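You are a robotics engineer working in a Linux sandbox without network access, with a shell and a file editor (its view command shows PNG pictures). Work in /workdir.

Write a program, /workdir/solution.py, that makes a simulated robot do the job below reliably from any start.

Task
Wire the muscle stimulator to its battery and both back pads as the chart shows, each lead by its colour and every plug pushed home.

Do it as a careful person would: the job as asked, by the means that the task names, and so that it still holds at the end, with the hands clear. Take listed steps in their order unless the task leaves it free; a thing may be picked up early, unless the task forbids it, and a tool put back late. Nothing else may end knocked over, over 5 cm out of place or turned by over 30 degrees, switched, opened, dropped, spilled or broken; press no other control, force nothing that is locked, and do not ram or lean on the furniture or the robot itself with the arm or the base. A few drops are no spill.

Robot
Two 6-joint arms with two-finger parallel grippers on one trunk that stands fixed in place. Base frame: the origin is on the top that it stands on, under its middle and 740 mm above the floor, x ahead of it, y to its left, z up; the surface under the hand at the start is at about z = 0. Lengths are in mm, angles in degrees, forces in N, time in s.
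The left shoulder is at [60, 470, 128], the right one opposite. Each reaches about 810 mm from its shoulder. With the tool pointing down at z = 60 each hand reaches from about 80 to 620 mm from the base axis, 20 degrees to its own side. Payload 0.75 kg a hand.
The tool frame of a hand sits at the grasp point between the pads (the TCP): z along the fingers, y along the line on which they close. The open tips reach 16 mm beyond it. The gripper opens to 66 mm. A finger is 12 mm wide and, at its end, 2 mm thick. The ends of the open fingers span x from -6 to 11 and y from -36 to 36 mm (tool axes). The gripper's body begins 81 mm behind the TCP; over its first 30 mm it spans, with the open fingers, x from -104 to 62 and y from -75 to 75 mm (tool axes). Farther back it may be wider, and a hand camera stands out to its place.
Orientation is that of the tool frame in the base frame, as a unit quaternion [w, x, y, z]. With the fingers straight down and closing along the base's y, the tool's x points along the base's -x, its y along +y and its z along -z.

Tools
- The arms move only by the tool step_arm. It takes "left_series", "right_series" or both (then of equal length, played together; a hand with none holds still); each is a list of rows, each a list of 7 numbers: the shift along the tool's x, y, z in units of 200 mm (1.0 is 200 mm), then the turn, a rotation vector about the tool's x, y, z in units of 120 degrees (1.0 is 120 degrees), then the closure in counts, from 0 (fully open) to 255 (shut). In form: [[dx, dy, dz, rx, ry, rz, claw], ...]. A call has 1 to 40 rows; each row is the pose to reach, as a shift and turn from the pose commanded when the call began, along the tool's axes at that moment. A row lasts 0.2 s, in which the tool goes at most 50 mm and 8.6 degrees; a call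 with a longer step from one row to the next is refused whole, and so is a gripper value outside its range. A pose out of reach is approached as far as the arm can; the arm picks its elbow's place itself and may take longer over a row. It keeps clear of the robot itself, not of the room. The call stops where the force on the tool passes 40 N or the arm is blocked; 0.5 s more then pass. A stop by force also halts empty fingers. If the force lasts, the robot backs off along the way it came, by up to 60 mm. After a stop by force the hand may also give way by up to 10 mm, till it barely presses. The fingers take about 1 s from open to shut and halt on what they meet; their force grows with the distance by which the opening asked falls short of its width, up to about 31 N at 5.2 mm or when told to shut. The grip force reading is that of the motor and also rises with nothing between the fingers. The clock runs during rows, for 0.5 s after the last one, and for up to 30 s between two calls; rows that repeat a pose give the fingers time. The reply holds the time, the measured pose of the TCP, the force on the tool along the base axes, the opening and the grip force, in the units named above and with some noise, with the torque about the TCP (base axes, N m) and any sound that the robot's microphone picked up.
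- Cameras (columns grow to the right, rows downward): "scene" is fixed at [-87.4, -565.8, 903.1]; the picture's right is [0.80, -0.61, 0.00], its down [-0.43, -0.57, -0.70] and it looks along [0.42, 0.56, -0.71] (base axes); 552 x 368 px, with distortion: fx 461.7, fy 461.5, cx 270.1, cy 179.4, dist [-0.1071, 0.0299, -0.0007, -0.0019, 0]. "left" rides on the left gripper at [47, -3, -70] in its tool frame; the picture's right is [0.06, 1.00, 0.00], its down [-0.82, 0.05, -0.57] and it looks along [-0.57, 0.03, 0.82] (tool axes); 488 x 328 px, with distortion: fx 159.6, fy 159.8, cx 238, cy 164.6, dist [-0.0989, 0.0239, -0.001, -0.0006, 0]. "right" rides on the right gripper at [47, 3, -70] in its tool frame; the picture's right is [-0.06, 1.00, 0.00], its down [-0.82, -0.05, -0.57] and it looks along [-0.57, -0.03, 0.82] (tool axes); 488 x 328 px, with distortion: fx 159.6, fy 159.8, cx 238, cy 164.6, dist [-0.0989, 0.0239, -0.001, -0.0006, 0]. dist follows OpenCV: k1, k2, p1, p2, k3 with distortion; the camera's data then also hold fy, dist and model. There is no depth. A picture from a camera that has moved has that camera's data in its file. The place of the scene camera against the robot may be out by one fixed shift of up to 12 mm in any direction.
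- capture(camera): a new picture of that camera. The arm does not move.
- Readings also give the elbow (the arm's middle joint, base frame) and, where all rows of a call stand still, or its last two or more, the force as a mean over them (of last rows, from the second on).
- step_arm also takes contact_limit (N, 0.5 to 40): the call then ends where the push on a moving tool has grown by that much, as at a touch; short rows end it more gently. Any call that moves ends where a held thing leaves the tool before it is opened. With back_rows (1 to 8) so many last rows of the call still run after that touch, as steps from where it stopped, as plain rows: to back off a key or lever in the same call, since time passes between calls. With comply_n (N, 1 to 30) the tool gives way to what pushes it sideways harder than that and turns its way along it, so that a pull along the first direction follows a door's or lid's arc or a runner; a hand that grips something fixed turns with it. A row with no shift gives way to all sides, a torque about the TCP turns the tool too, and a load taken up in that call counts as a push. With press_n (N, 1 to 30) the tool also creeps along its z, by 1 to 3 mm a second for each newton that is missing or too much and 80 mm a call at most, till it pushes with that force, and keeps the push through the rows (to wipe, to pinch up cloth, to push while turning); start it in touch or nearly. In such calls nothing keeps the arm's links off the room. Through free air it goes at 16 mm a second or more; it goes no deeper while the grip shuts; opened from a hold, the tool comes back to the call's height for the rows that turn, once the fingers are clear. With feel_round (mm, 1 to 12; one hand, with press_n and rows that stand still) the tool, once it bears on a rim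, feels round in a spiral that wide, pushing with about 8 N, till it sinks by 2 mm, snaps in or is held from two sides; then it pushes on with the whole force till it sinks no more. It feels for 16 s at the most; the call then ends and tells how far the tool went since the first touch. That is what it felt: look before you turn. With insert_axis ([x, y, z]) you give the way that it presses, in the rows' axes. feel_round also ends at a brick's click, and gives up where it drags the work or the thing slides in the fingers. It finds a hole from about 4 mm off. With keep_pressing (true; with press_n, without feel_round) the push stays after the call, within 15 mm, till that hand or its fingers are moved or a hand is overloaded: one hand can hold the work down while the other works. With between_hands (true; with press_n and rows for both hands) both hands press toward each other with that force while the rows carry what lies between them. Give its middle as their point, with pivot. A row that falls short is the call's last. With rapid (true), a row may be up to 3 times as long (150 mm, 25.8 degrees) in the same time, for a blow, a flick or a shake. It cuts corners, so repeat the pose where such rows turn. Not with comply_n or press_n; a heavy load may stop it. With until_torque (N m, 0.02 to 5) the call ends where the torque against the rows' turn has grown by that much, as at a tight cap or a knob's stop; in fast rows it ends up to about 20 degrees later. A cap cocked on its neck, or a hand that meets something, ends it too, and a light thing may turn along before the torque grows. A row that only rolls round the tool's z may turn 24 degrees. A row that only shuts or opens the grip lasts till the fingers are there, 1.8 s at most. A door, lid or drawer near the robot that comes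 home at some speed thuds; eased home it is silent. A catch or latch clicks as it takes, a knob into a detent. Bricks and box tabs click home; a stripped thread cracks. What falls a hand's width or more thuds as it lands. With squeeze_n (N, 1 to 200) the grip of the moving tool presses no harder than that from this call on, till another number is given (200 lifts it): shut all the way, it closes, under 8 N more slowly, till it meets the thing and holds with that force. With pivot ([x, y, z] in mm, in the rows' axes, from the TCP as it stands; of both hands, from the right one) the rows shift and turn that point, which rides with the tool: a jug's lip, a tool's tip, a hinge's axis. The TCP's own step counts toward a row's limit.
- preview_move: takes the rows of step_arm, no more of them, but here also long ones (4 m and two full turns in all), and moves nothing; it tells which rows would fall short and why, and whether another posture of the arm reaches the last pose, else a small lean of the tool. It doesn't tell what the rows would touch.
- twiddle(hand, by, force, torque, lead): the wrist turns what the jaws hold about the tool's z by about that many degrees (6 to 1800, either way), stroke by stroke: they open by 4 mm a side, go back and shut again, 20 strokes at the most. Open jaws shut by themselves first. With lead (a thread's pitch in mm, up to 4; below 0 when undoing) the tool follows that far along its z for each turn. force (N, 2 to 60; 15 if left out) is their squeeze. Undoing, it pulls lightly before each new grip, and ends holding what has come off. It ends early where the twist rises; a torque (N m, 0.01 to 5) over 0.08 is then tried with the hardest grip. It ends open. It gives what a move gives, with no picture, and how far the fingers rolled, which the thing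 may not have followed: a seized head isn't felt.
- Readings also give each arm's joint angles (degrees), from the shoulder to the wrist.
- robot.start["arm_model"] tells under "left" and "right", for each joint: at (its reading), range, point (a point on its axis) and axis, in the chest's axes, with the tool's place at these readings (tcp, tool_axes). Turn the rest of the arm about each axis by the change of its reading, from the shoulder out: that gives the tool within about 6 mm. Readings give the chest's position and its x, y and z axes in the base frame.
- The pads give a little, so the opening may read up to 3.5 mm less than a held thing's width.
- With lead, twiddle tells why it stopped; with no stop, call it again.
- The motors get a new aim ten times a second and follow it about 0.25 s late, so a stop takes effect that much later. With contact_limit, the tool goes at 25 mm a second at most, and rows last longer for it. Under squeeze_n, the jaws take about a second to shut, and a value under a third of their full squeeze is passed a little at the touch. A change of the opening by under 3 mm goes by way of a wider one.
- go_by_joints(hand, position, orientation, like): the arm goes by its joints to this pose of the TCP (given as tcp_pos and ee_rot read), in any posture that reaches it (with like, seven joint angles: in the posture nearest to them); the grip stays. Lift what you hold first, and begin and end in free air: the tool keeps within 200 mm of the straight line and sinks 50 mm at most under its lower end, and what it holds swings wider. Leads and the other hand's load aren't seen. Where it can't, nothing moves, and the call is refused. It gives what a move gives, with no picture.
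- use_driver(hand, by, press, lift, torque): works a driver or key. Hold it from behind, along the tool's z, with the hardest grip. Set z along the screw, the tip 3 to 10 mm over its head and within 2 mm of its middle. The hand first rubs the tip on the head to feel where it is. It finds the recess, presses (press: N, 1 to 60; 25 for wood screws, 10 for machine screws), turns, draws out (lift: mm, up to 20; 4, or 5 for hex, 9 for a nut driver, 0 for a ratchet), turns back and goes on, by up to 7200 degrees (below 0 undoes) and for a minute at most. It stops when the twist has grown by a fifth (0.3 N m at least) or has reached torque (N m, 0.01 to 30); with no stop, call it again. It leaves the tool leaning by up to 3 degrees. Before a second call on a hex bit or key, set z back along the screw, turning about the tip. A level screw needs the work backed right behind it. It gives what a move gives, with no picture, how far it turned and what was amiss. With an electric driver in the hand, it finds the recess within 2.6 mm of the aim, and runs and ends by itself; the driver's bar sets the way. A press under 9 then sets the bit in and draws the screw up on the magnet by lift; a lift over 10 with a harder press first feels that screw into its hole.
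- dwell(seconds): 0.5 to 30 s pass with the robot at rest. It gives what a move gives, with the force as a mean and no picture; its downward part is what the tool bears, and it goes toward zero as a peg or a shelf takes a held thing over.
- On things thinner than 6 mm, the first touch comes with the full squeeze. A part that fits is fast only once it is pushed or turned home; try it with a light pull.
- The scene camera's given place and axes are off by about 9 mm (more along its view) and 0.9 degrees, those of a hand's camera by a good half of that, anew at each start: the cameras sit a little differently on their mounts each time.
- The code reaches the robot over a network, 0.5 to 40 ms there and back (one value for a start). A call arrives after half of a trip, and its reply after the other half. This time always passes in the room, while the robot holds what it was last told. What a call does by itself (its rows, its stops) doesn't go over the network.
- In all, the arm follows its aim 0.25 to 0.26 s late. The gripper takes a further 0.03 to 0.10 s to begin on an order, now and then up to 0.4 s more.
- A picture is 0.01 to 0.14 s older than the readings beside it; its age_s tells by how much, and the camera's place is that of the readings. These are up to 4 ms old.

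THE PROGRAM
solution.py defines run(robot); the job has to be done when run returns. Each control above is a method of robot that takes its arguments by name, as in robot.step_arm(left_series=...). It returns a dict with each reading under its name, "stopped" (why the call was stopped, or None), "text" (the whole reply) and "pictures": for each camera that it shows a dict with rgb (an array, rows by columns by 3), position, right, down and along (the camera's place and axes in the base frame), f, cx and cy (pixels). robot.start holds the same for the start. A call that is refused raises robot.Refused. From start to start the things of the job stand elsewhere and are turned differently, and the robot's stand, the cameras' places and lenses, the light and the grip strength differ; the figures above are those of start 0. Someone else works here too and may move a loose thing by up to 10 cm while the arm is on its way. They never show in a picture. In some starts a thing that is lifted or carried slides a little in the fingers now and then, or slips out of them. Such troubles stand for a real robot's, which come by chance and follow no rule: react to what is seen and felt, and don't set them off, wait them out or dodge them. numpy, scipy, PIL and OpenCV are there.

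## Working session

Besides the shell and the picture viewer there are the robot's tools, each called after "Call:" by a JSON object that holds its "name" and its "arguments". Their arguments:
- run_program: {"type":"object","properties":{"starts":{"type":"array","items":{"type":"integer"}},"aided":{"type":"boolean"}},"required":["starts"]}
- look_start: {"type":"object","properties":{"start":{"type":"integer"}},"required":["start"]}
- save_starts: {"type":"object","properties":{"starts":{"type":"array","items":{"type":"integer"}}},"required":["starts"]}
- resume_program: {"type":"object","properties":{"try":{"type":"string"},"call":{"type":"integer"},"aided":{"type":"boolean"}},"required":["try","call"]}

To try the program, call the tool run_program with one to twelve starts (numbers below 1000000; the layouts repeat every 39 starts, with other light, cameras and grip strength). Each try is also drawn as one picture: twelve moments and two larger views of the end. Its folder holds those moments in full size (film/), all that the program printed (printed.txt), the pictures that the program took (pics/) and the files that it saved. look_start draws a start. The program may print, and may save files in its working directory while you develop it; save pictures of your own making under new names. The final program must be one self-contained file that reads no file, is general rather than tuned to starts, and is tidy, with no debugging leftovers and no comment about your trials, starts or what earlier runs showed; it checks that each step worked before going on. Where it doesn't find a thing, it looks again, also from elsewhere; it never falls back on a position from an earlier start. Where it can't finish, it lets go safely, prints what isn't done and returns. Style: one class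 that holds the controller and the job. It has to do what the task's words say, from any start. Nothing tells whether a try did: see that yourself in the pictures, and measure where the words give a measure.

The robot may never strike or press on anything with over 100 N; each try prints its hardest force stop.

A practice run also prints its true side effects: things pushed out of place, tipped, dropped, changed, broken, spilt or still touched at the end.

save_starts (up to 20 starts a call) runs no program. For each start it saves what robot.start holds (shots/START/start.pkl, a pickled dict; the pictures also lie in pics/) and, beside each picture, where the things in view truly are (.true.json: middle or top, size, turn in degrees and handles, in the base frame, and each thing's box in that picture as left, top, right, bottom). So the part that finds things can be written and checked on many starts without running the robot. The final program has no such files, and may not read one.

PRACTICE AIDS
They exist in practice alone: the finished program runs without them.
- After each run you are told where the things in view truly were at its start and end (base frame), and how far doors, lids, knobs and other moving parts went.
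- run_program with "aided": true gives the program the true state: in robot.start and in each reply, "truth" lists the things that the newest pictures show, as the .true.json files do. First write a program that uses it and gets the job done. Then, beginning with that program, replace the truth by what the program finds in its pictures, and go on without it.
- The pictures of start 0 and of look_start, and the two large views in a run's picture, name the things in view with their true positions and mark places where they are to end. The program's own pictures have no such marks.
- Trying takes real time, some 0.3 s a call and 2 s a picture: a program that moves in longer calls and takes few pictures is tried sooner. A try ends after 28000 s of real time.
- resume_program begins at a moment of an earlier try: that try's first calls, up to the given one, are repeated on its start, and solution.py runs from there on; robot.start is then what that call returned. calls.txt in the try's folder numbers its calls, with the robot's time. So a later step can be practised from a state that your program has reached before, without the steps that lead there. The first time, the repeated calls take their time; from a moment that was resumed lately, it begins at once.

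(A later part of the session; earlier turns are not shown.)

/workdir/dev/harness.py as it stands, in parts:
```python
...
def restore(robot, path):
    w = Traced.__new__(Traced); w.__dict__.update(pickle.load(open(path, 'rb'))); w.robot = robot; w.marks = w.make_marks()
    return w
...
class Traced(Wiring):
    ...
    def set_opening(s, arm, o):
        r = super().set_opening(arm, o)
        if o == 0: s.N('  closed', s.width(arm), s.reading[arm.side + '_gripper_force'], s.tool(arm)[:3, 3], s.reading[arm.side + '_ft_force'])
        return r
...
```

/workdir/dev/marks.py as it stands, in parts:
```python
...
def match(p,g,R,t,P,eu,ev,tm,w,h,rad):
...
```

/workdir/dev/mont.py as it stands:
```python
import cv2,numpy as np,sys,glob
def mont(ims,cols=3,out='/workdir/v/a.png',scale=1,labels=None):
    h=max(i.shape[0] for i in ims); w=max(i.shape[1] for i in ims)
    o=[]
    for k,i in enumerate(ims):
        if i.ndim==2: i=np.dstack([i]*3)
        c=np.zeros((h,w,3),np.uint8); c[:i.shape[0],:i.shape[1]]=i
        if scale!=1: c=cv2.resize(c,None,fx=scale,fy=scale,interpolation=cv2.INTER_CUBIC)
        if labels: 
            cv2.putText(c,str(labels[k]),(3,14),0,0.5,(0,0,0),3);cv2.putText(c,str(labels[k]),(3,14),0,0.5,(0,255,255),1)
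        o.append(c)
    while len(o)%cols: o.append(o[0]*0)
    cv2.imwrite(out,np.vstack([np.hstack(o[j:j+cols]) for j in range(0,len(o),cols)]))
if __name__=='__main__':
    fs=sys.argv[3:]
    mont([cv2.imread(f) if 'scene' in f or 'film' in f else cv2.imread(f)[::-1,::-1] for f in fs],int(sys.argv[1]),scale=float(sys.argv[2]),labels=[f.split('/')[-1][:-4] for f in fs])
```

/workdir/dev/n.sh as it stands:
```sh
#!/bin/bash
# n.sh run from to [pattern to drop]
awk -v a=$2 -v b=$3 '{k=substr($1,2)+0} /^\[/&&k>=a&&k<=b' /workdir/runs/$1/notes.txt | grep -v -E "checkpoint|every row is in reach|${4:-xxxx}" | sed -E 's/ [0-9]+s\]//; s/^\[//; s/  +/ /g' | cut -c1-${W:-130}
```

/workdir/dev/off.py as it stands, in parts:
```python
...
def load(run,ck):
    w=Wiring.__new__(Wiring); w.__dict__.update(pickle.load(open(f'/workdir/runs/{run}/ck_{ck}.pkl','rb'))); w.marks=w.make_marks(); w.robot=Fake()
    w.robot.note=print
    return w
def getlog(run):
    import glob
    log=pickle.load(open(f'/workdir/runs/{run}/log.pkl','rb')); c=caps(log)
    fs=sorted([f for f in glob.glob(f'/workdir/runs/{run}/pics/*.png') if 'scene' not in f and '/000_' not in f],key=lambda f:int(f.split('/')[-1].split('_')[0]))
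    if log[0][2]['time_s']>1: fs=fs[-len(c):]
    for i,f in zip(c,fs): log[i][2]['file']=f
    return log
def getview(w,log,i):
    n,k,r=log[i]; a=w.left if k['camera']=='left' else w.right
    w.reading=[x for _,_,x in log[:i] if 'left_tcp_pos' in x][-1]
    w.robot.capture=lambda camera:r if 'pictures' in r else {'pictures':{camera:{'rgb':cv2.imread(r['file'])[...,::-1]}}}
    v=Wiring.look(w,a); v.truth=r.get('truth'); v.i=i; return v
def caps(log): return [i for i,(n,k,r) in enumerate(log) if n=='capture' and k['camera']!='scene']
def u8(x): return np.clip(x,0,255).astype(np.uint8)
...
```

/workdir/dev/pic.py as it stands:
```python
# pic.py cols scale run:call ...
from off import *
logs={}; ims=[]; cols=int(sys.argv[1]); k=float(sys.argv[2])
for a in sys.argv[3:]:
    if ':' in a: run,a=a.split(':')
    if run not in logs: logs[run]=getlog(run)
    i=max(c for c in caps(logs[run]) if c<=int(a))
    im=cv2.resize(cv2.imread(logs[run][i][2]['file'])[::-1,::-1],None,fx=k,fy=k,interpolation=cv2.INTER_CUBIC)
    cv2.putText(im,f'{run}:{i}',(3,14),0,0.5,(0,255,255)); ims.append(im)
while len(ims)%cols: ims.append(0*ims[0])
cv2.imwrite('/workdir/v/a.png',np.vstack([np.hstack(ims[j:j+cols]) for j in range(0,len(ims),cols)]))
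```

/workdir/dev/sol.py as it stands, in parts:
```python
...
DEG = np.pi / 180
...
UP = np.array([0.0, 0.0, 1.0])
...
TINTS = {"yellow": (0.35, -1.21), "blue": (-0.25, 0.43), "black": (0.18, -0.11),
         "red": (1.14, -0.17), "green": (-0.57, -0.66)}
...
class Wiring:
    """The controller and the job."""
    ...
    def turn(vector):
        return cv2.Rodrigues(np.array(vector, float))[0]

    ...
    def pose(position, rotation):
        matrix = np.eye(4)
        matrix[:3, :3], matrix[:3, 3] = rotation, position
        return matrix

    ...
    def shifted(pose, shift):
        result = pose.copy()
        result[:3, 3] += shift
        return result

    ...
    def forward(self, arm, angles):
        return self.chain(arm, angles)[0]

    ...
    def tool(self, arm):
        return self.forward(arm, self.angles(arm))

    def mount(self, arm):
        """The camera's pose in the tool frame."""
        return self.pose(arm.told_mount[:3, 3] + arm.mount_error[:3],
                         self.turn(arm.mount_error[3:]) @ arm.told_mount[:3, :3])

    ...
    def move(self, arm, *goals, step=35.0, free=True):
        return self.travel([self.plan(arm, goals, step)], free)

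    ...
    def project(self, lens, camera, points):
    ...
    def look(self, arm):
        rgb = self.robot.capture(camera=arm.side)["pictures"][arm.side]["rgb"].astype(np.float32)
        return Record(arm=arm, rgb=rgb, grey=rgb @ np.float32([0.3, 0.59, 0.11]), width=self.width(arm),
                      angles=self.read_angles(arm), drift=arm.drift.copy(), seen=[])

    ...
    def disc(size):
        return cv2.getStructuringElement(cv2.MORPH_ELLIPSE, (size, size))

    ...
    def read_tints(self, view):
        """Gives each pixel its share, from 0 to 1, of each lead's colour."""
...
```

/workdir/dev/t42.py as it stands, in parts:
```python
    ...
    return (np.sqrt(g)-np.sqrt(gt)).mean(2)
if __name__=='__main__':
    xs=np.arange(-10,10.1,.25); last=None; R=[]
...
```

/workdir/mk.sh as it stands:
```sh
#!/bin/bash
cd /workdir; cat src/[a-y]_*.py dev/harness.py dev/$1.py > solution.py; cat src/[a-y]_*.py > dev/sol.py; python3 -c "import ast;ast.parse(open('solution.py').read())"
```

```bash
cd /workdir/dev; cat > t71.py <<'EOF'
from off import *
import glob
ims=[]
def ck_before(run,i): return max(k for k in [int(f.split('ck_')[1][:-4]) for f in glob.glob(f'/workdir/runs/{run}/ck_*.pkl')] if k<=i)
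for a in sys.argv[1:]:
    if ':' in a: run,a=a.split(':'); log=getlog(run)
    i=int(a); w=load(run,ck_before(run,i)); v=getview(w,log,i); w.read_tints(v)
    cut=np.s_[30:200,160:320]
    dark=cv2.morphologyEx(v.level.max(2),cv2.MORPH_BLACKHAT,w.disc(15))
    darkb=cv2.morphologyEx(v.level[...,2],cv2.MORPH_BLACKHAT,w.disc(15))
    row=[u8(v.rgb*1.6)[...,::-1][cut]]+[np.dstack([u8(x[cut])]*3) for x in (v.shares['black']*255,dark*500,darkb*400)]
    ims.append(np.hstack([x[::-1,::-1] for x in row])); print(run,i,np.median(v.level[v.open==0],axis=0))
mont(ims,2,scale=1.2)
EOF
python3 t71.py 017_start22:695 715 705 707 725 727; for r in 27 31; do grep -B4 "another lead" ../runs/017_start$r/notes.txt | grep snags | awk '{printf "%s %s %s; ", $1,$4,$5}'; echo; done; grep -h "refresh.*True" ../runs/01[5-7]*/notes.txt | python3 -c "
import sys,re
for l in sys.stdin:
    v=[float(x) for x in re.findall(r'-?\d+\.\d*',l.split('True')[1])]
    if max(map(abs,v[:2]))>14: print(l.strip())" | head -40
```

```text
017_start22 695 [-0.41 -0.52 -0.6 ]
017_start22 715 [-0.42 -0.53 -0.61]
017_start22 705 [-0.32 -0.45 -0.56]
017_start22 707 [-0.33 -0.47 -0.57]
017_start22 725 [-0.29 -0.42 -0.52]
017_start22 727 [-0.32 -0.47 -0.55]
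[99 1.6 False; [101 1.63 False; [119 2.09 False; [121 2.09 False; [137 2.29 False; [139 2.46 False; [156 3.03 True; [158 2.66 True; [179 5.98 False; [181 5.52 False; [201 36.37 False; [203 36.14 False; [223 2.93 False; [225 3.03 False; [243 9.84 True; [245 7.25 False; [281 8.18 False; [283 6.75 False; [302 3.46 False; [304 3.96 False; 
[188 3.86 False; [190 3.76 False; [211 4.02 False; [213 4.09 False; [233 5.02 False; [235 4.95 False; 
[629 1441s]   refresh stimulator True [-13.18  24.31   0.78] 2
[144 347s]   refresh stimulator True [-18.47  -1.26   8.33] 7
[459 1257s]   refresh left pad True [-21.9  -13.16   3.5 ] 3
```

View /workdir/v/a.png

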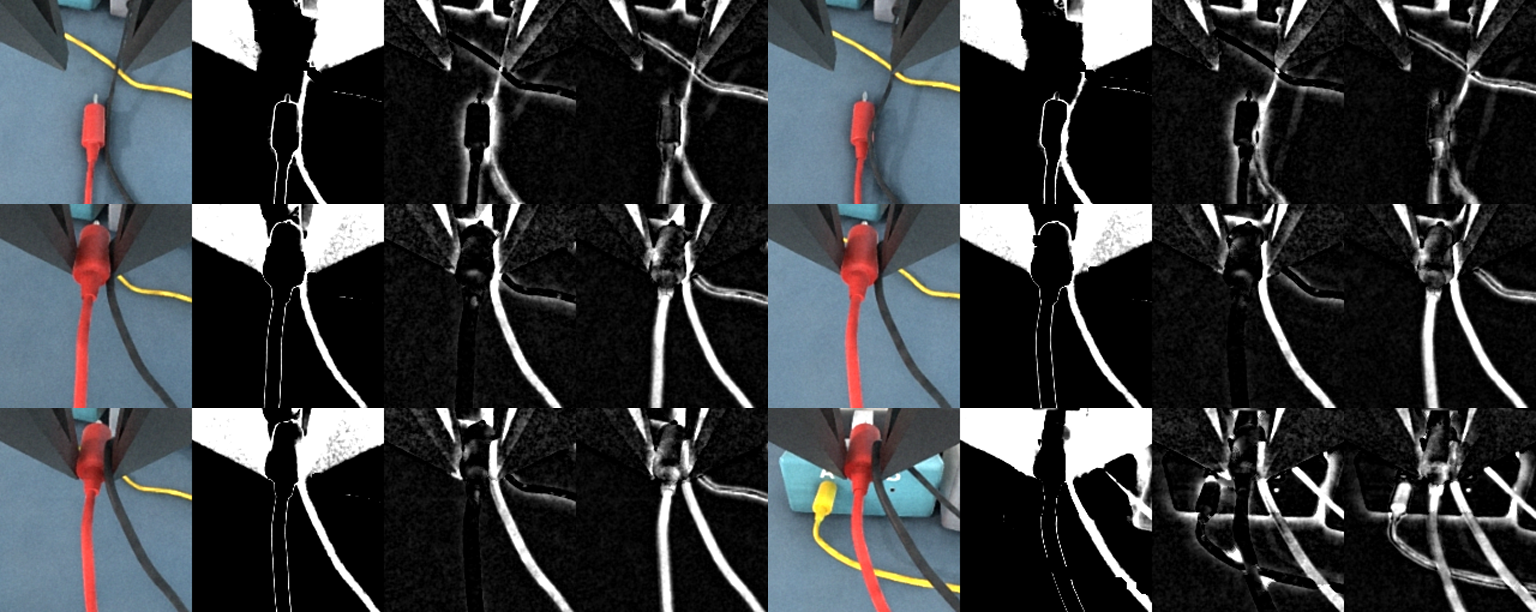

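```bash
cd /workdir/dev; cat >> off.py <<'EOF'
def ck_before(run,i):
    import glob
    return max(k for k in [int(f.split('ck_')[1][:-4]) for f in glob.glob(f'/workdir/runs/{run}/ck_*.pkl')] if k<=i)
def notes(run):
    import re
    for l in open(f'/workdir/runs/{run}/notes.txt'):
        m=re.match(r'\[(\d+) \d+s\] +(\S+) ?(.*)',l)
        if m: yield int(m[1]),m[2],m[3]
EOF
cat > t72.py <<'EOF'
# index of takes: hover view, lift views, verdict
from off import *
import glob,re
out=[]
for d in sorted(glob.glob('/workdir/runs/0*_start*')):
    run=d.split('/')[-1]
    if run<'014': continue
    try: log=getlog(run)
    except Exception: continue
    c=caps(log); cur=None
    for i,k,rest in notes(run):
        if k=='take':
            m=re.match(r'(\w+)\((-?\d+),(-?\d+) h(-?\d+)\) (\w+) (-?\d+) crowd (\S+)',rest)
            cur=dict(run=run,i=i,col=m[1],place=(float(m[2]),float(m[3])),h=float(m[4]),part=m[5],behind=int(m[6]),crowd=float(m[7]),hover=max(x for x in c if x<=i),lifts=[],verdict='',width=0,grip=None); out.append(cur)
        elif cur and k=='closed' and not cur['lifts']:
            cur['width']=float(rest.split()[0]); n=[x for x in c if x>i]
            if n: cur['lifts']=[n[0]]+([n[1]] if len(n)>1 and n[1]==n[0]+2 else [])
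        elif cur and k=='grip' and cur['grip'] is None: cur['grip']=[float(x) for x in re.findall(r'-?\d+\.?\d*',rest)]
        elif cur and k=='SETBACK' and not cur['verdict']: cur['verdict']=rest
        elif k=='==': cur=None
pickle.dump(out,open('takes.pkl','wb')); print(len(out),sum('another' in t['verdict'] for t in out))
EOF
python3 t72.py; cat > t73.py <<'EOF'
from off import *
T=pickle.load(open('takes.pkl','rb')); run=None; out=[]
for t in T:
    if t['width']<0.6 or not t['lifts']: continue
    if t['run']!=run: run=t['run']; log=getlog(run); w=load(run,ck_before(run,t['i']))
    t['views']=[]
    for i in t['lifts']:
        v=getview(w,log,i); w.read_tints(v)
        x,y=np.mgrid[-14:60:0.6,-36:36:0.6]; px=np.float32(w.project(v.arm.lens,w.mount(v.arm),np.dstack([x,-y,8+0*x])))
        f=lambda im:cv2.remap(im,px,None,cv2.INTER_LINEAR)
        t['views'].append(dict(rgb=u8(f(v.rgb)),open=f(v.open)>.5,level=np.float16(f(v.level)),S={c:u8(255*f(s)) for c,s in v.shares.items()},width=v.width,pose=w.forward(v.arm,v.angles+v.arm.offset)))
    out.append(t)
pickle.dump(out,open('lifts2.pkl','wb')); print(len(out))
EOF
time python3 t73.py
```

```text
508 38
497
real	0m38.116s
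user	0m35.448s
sys	0m1.077s
```

```bash
cd /workdir/dev; cat > t74.py <<'EOF'
from off import *
D=pickle.load(open('lifts2.pkl','rb')); disc=Wiring.disc
x,y=np.mgrid[-14:60:0.6,-36:36:0.6]
def measure(t,v,dark=True):
    lev=np.float32(v['level']); out=np.zeros(x.shape,bool)
    root=(x<20)&(abs(y)<13); wedge=abs(y)<14+0.5*np.maximum(x-10,0)
    for c,s in v['S'].items():
        if c==t['col']: continue
        m=(s>127)&v['open']&wedge
        if c=='black' and dark: m&=cv2.morphologyEx(lev.max(2),cv2.MORPH_BLACKHAT,disc(15))>0.2
        m=cv2.morphologyEx(np.uint8(m),cv2.MORPH_OPEN,disc(5))
        n,lab=cv2.connectedComponents(m); out|=np.isin(lab,lab[root&(m>0)])
    return out
if __name__=='__main__':
    R=[]
    for t in D:
        M=[measure(t,v) for v in t['views']]; R.append((min(m.sum() for m in M)*.36,M,t))
    R.sort(key=lambda r:-r[0]); print([int(r[0]) for r in R if r[0]>0]); ims=[]
    a,b=int(sys.argv[1]),int(sys.argv[2])
    for s,M,t in R[a:b]:
        row=[]
        for v,m in zip(t['views'],M):
            im=u8(v['rgb'][...,::-1]*1.4).copy(); im[m&(cv2.erode(np.uint8(m),np.ones((3,3)))==0)]=255; row.append(im[:,15:-15])
        im=np.hstack(row+[0*row[0]]*(2-len(row))); cv2.putText(im,f"{t['run'][2]}.{t['run'][9:]}:{t['lifts'][0]} "+' '.join(str(int(m.sum()*.36)) for m in M)+(' S' if 'another' in t['verdict'] else ''),(2,10),0,.4,(0,255,255)); ims.append(im)
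    mont(ims,8,scale=1.2)
EOF
python3 t74.py 0 80
```

```text
[556, 538, 218, 213, 207, 194, 192, 179, 177, 175, 148, 140, 138, 123, 100, 88, 84, 63, 58, 51, 46, 45, 45, 43, 36, 33, 19, 19, 16, 15, 14, 14, 9, 9, 7, 7, 6, 6, 3, 3, 3]
```

View /workdir/v/a.png

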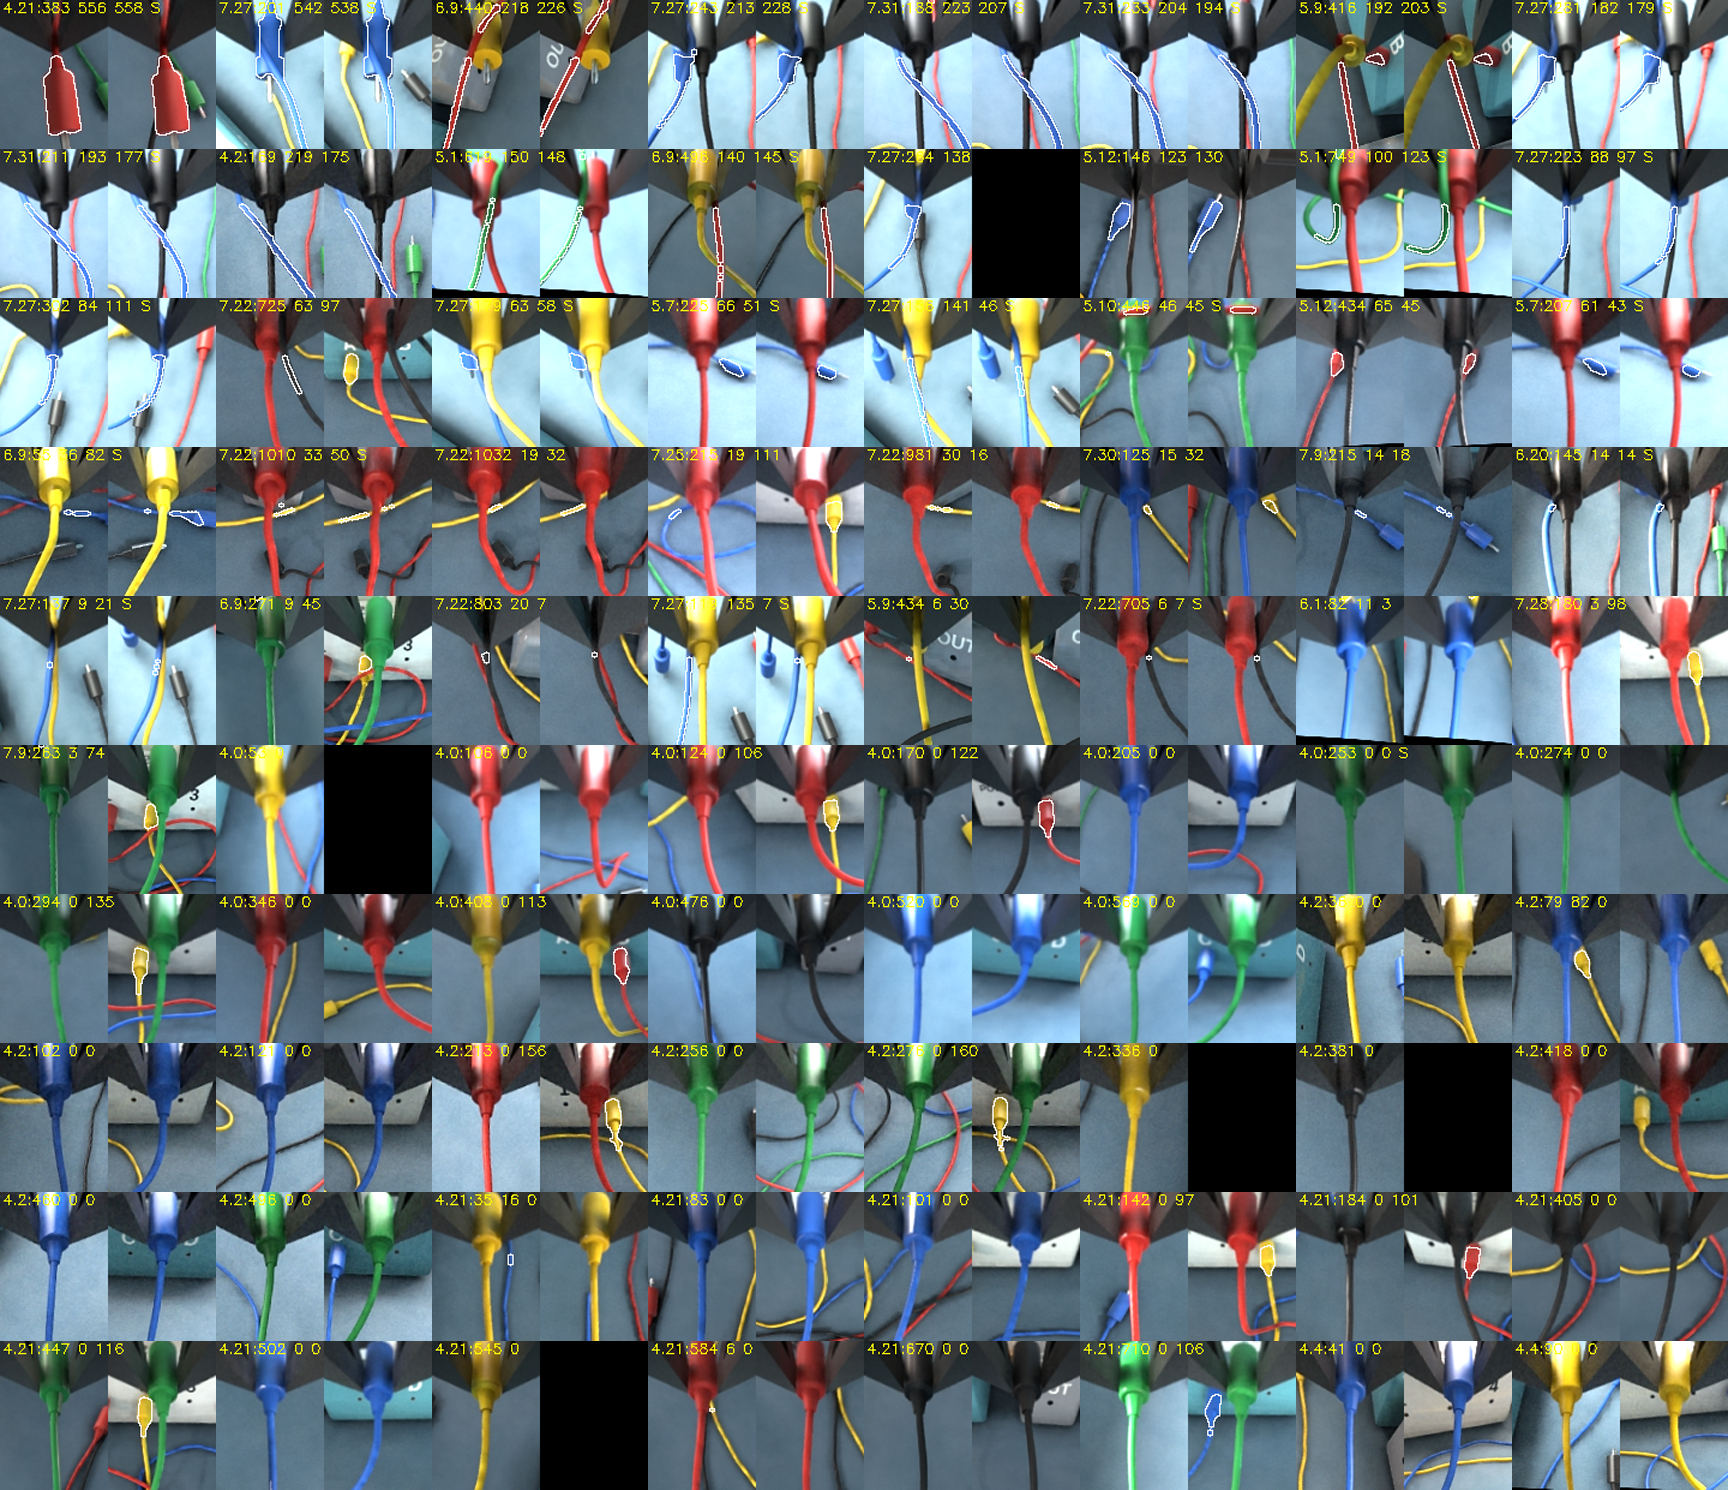

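```bash
cd /workdir/dev; cat > t75.py <<'EOF'
from off import *
D=pickle.load(open('lifts2.pkl','rb')); disc=Wiring.disc
x,y=np.mgrid[-14:60:0.6,-36:36:0.6]
root=(x<28)&(abs(y)<14)
def measure(t,v):
    lev=np.float32(v['level']); out=[]
    for c,s in v['S'].items():
        m=(s>127)&v['open']&(c!=t['col'])
        if c=='black': m&=lev.max(2)<-0.2
        out.append((cv2.morphologyEx(np.uint8(m),cv2.MORPH_OPEN,np.ones((3,3),np.uint8))>0)&root)
    return np.dstack(out)
R=[]; first=[]
for t in D:
    M=[measure(t,v) for v in t['views']]; first.append(M[0].sum()*.36)
    if len(M)==2:
        M[1]&=cv2.dilate(np.uint8(M[0]),disc(7))>0
        R.append((M[1].sum((0,1)).max()*.36,M,t))
print('need second',np.mean(np.array(first)>12))
R.sort(key=lambda r:-r[0]); print([int(r[0]) for r in R if r[0]>0]); ims=[]
a,b=int(sys.argv[1]),int(sys.argv[2])
for s,M,t in R[a:b]+[r for r in R[b:] if 'another' in r[2]['verdict']]:
    row=[]
    for v,m in zip(t['views'],M):
        m=m.any(2); im=u8(v['rgb'][...,::-1]*1.4).copy(); im[m&(cv2.erode(np.uint8(m),np.ones((3,3)))==0)]=255; row.append(im[:100,20:-20])
    im=np.hstack(row); cv2.putText(im,f"{t['run'][2]}.{t['run'][9:]}:{t['lifts'][0]} {s:.0f}"+list(TINTS)[M[1].sum((0,1)).argmax()][:3]+(' S' if 'another' in t['verdict'] else ''),(2,10),0,.4,(0,255,255)); ims.append(im)
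mont(ims,8,scale=1.25)
EOF
python3 t75.py 0 64
```

```text
need second 0.22535211267605634
[413, 144, 121, 118, 97, 82, 74, 72, 68, 63, 61, 59, 55, 54, 51, 50, 46, 45, 45, 45, 43, 43, 39, 37, 37, 36, 35, 34, 34, 30, 23, 21, 17, 16, 14, 13, 13, 12, 11, 9, 8, 7, 6, 3, 3, 1, 1, 0, 0]
```

View /workdir/v/a.png

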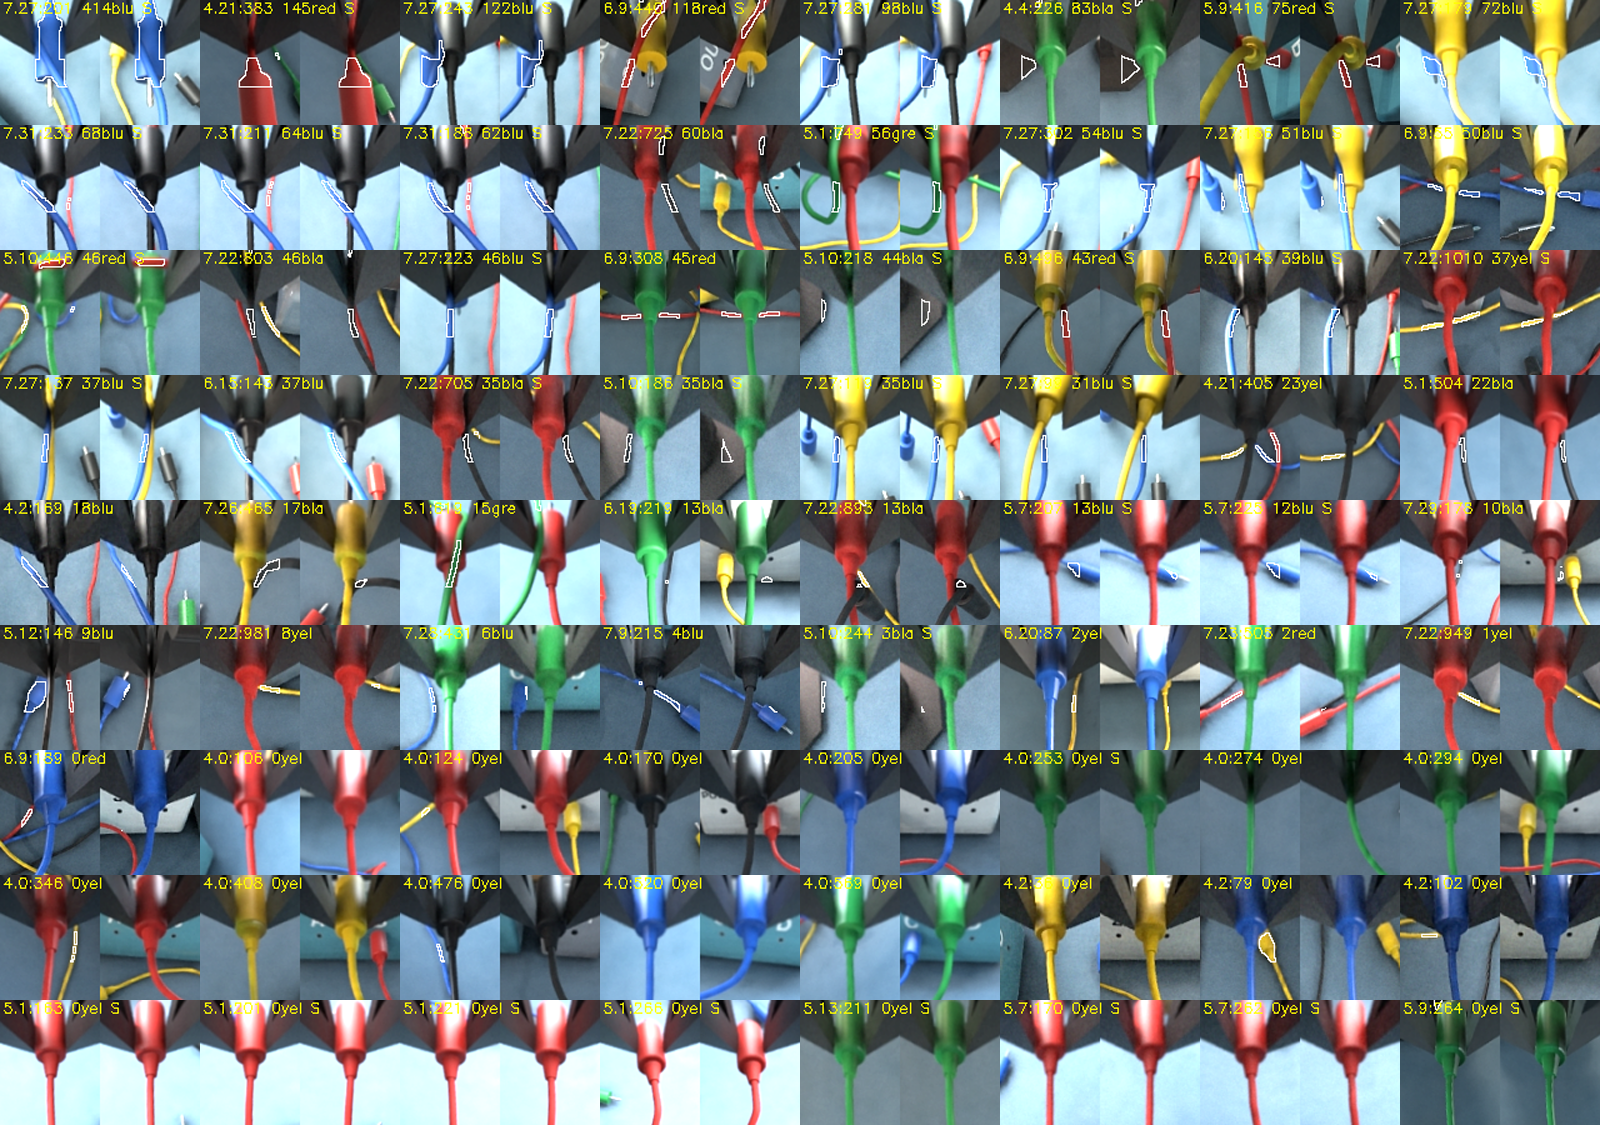

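```bash
cd /workdir/dev; W=110 ./n.sh 017_start27 0 345 "  f |settle|grip|follow|refresh|saw|push |GAP|heard: snap|chart|NEXT|snags|closed"; W=110 ./n.sh 017_start31 60 290 "  f |settle|grip|follow|refresh|saw|push |GAP|heard: snap|chart|NEXT|snags|closed"; cat > t76.py <<'EOF'
from off import *
T=pickle.load(open('takes.pkl','rb')); ims=[]
for a in sys.argv[1:]:
    run,lo,hi=a.split(':'); log=getlog(run)
    for t in T:
        if t['run']==run and int(lo)<=t['i']<=int(hi):
            im=cv2.imread(log[t['hover']][2]['file'])[::-1,::-1][150:328,150:350]; im=cv2.resize(im,None,fx=1.3,fy=1.3,interpolation=cv2.INTER_CUBIC)
            cv2.putText(im,f"{t['i']} {t['col']} {t['part']} {t['behind']} c{t['crowd']} {t['verdict'][:5]}",(2,12),0,.45,(0,255,255)); ims.append(im)
mont(ims,6)
EOF
python3 t76.py 017_start27:80:340 017_start31:170:270
```

```text
20 scan yellow blue black red green
32 take blue(401,168 h84) barrel 0 crowd 0.0 left False 0 15 -8
44 lay left [295. -77.85]
53 take blue(292,-77 h-44) barrel 0 crowd 0.0 right True 0 15 0
82 PUSHED 4 True True top 2.88
89 take yellow(352,-270 h-92) top 0 crowd 0.0 right False 0 0 0
107 SETBACK another lead was caught in the fingers
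109 take yellow(343,-290 h-108) barrel 0 crowd 1.0 right True 0 15 0
127 SETBACK another lead was caught in the fingers
129 take yellow(359,-250 h-107) cable 46 crowd 0.0 right False 0 0 0
144 SETBACK another lead was caught in the fingers
146 take yellow(351,-299 h-134) top 0 crowd 0.55 right False 0 0 0
164 SETBACK another lead was caught in the fingers
166 take yellow(354,-304 h-142) top 0 crowd 0.5 right False 0 0 0
187 SETBACK another lead was caught in the fingers
189 take yellow(371,-292 h-131) cable 31 crowd 0.0 right False 0 0 0
209 SETBACK another lead was caught in the fingers
211 take black(312,-194 h-94) cable 31 crowd 0.0 right False 0 0 0
230 SETBACK another lead was caught in the fingers
232 take black(321,-233 h-91) barrel 0 crowd 0.7 right True 0 15 0
251 SETBACK another lead was caught in the fingers
253 take black(319,-235 h-82) top 0 crowd 0.0 right False 0 0 0
269 SETBACK the black plug is not in the fingers
271 take black(319,-233 h-82) barrel 0 crowd 0.0 right True 0 15 0
289 SETBACK another lead was caught in the fingers
291 take black(318,-260 h-82) pin -25 crowd 0.0 right False 0 0 0
309 SETBACK another lead was caught in the fingers
311 take black(307,-218 h-94) barrel 0 crowd 0.0 right True 0 15 0
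68 PUSHED 2 True True top 3.21
76 take blue(337,172 h99) barrel 0 crowd 0.0 left False 0 15 0
86 lay left [340. -44.83]
95 take blue(343,-45 h-55) barrel 0 crowd 0.51 right True 0 15 0
113 SETBACK the blue plug is not in the fingers
115 take blue(341,-60 h-55) top 0 crowd 0.03 right False 0 0 0
128 lay right [349. -67.79]
136 take blue(346,-66 h-57) barrel 0 crowd 0.46 right True 0 15 0
174 PUSHED 4 True True top 3.61
180 take black(309,-176 h-93) barrel 0 crowd 0.0 right True 0 15 0
196 SETBACK another lead was caught in the fingers
198 take black(310,-174 h-88) top 0 crowd 0.0 right False 0 0 0
219 SETBACK another lead was caught in the fingers
221 take black(311,-175 h-89) barrel 0 crowd 0.1 right True 0 15 0
241 SETBACK another lead was caught in the fingers
243 take black(311,-129 h-87) cable 46 crowd 0.0 right False 0 0 0
253 lay right [ 346. -137.86]
261 take black(358,-124 h295) barrel 0 crowd 0.75 right True 0 15 0
```

View /workdir/v/a.png

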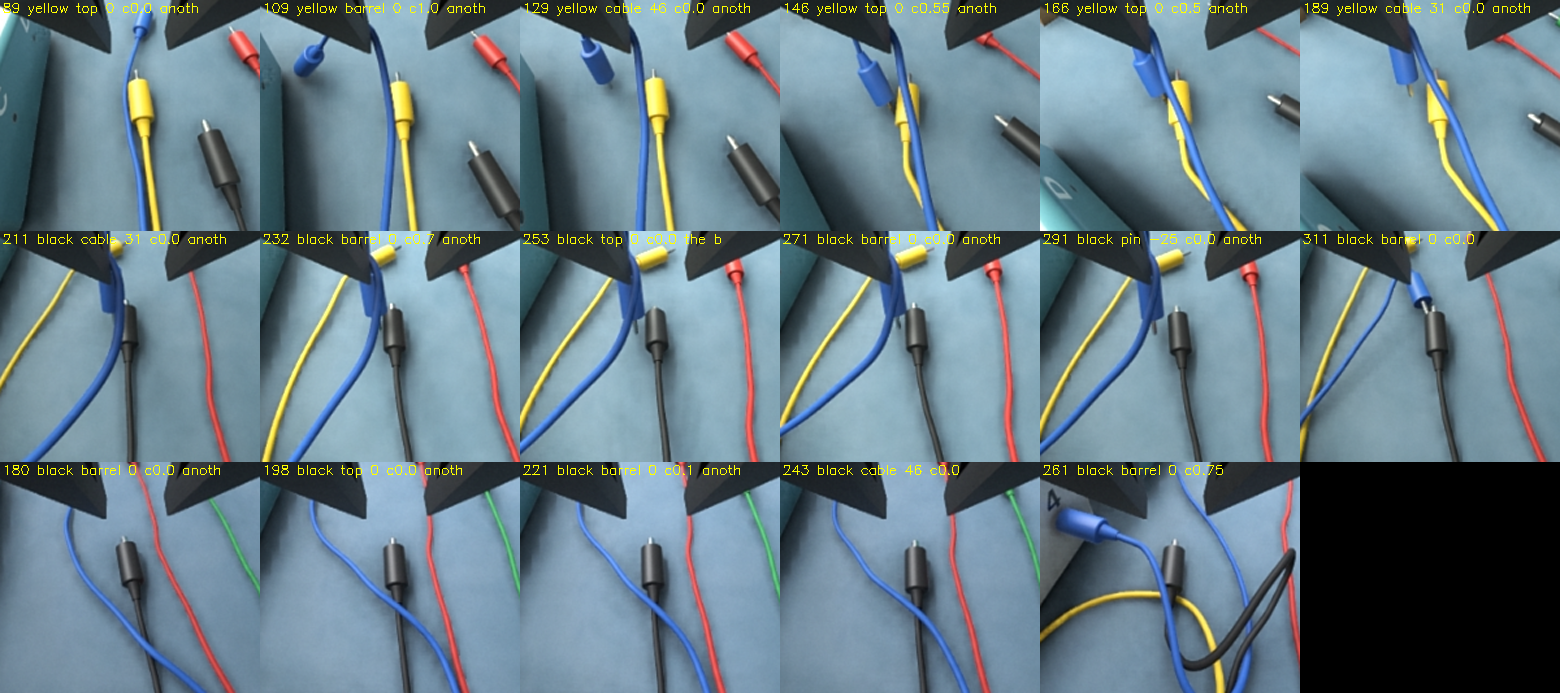

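```bash
cd /workdir/dev; W=150 ./n.sh 017_start27 87 109; python3 pic.py 3 1 017_start27:93 99 107; cat > x4.py <<'EOF'
def experiment(L):
    w = restore(L, '/workdir/runs/017_start27/ck_107.pkl'); a = w.right
    w.look(a)
    w.set_opening(a, 0); w.look(a); w.set_opening(a, 66); w.look(a)
    L.step_arm(right_series=[[0, y / 200, z / 200, 0, 0, 0, 0] for y, z in ((0, -40), (0, 20), (0, -40), (0, 20), (0, -40), (0, 0), (0, 0))], rapid=True); w.look(a)
    L.step_arm(right_series=[[0, y / 200, 0, -y / 400, 0, 0, 0] for y in (25, -25, 25, -25, 25, 0, 0)], rapid=True); w.look(a)
    p = w.tool(a)
    for h in (45, 90, -45, -90, 0):
        w.move(a, w.pose(p[:3, 3], w.turn(UP * h * DEG) @ p[:3, :3])); w.look(a)
    for z in (50, 100):
        w.move(a, w.shifted(p, z * UP)); w.look(a)
EOF
cd ..; ./mk.sh x4
```

```text
89 saw yellow(352,-270 h-92 s0.87 c1.0)
89 take yellow(352,-270 h-92) top 0 crowd 0.0 right False 0 0 0
91 settle 1 [-1.25 -1.37 0.73]
92 saw yellow(351,-269 h-92 s0.88 c1.1)
95 settle 1 [-0.26 -0.9 0.7 ]
97 closed 13.8 33.3 [ 352.13 -269.92 22.45] [-0.1, 1.4, 0.9]
99 grip [ 1.18 -12.65] [-11.4 0. 0. ] 0.05 13.4
99 snags 1.6 False
101 grip [ 1.18 -12.65] [-10.7 0. 25.5] 0.09 13.4
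101 snags 1.63 False
107 saw yellow(344,-291 h-106 s0.81 c0.0)
107 SETBACK another lead was caught in the fingers
107 == NEXT 2 ['yellow(369,253 h87 s0.91 c0.1)', 'yellow(344,-291 h-106 s0.81 c0.0)']
109 saw yellow(343,-290 h-108 s0.62 c1.0)
109 take yellow(343,-290 h-108) barrel 0 crowd 1.0 right True 0 15 0
```

View /workdir/v/a.png

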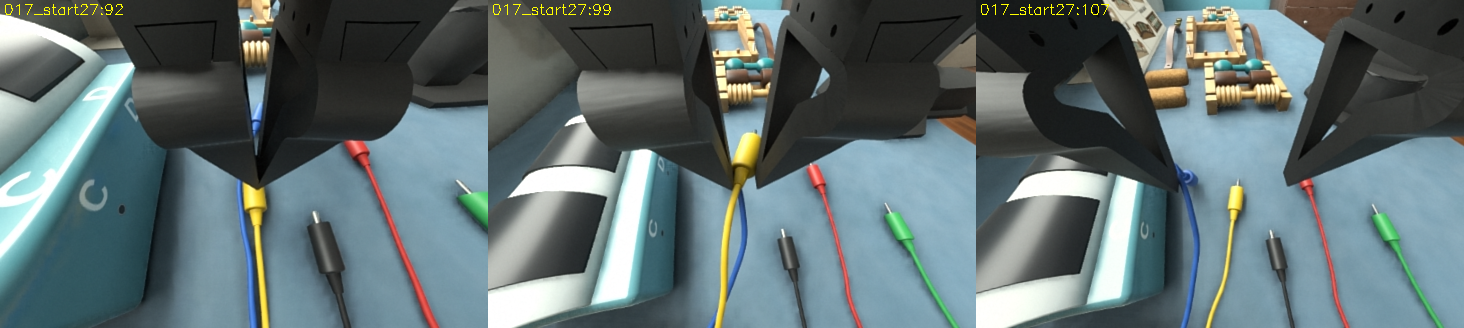

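Call:
{"name": "resume_program", "arguments": {"try": "017_start27", "call": 107}}

```text
start 27: the program ran to its end; ended at 170 s after 25 calls; force stops 0; side effects: st blue lead is still touched; picture: runs/018_start27/film.png
truly, at the start (base frame, mm): green lead middle [197.0, 27.0, 3.0]; green plug middle [215.0, 290.0, 8.0], turned -3.0 degrees; green plug middle [177.0, -236.0, 8.0], turned 175.0 degrees; red lead middle [252.0, -45.0, 3.0]; red plug middle [252.0, 219.0, 8.0], turned 129.0 degrees; red plug middle [251.0, -309.0, 8.0], turned 163.0 degrees; black lead middle [306.0, 36.0, 3.0]; black plug middle [301.0, 297.0, 8.0], turned 2.0 degrees; black plug middle [309.0, -226.0, 8.0], turned 180.0 degrees; blue lead middle [375.0, -89.0, 3.0]; blue plug middle [396.0, 174.0, 8.0], turned 175.0 degrees; blue plug middle [356.0, -352.0, 8.0], turned -3.0 degrees; yellow lead middle [356.0, -6.0, 3.0]; yellow plug middle [363.0, 258.0, 8.0], turned 178.0 degrees; yellow plug middle [351.0, -270.0, 8.0], turned 0.0 degrees; muscle stimulator middle [454.0, -51.0, 43.0], turned -90.0 degrees
truly, at the end (base frame, mm): green lead middle [197.0, 27.0, 3.0]; green plug middle [215.0, 290.0, 8.0], turned -3.0 degrees; green plug middle [177.0, -236.0, 8.0], turned 175.0 degrees; red lead middle [252.0, -45.0, 3.0]; red plug middle [252.0, 219.0, 8.0], turned 2.0 degrees; red plug middle [250.0, -309.0, 8.0], turned 179.0 degrees; black lead middle [306.0, 36.0, 3.0]; black plug middle [303.0, 297.0, 8.0], turned 178.0 degrees; black plug middle [312.0, -226.0, 8.0], turned 2.0 degrees; blue lead middle [365.0, -188.0, 85.0]; blue plug middle [390.0, -147.0, 40.0], turned 90.0 degrees; blue plug middle [396.0, -280.0, 114.0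], turned 113.0 degrees; yellow lead middle [365.0, -37.0, 3.0]; yellow plug middle [362.0, 223.0, 8.0], turned 135.0 degrees; yellow plug middle [343.0, -292.0, 8.0], turned -19.0 degrees; right back pad middle [473.0, -276.0, 48.0], turned -87.0 degrees
```

```bash
cd /workdir/dev; python3 mont.py 4 0.7 $(ls -v ../runs/018_start27/pics/*right.png | tail -12)
```

```text
(no output)
```

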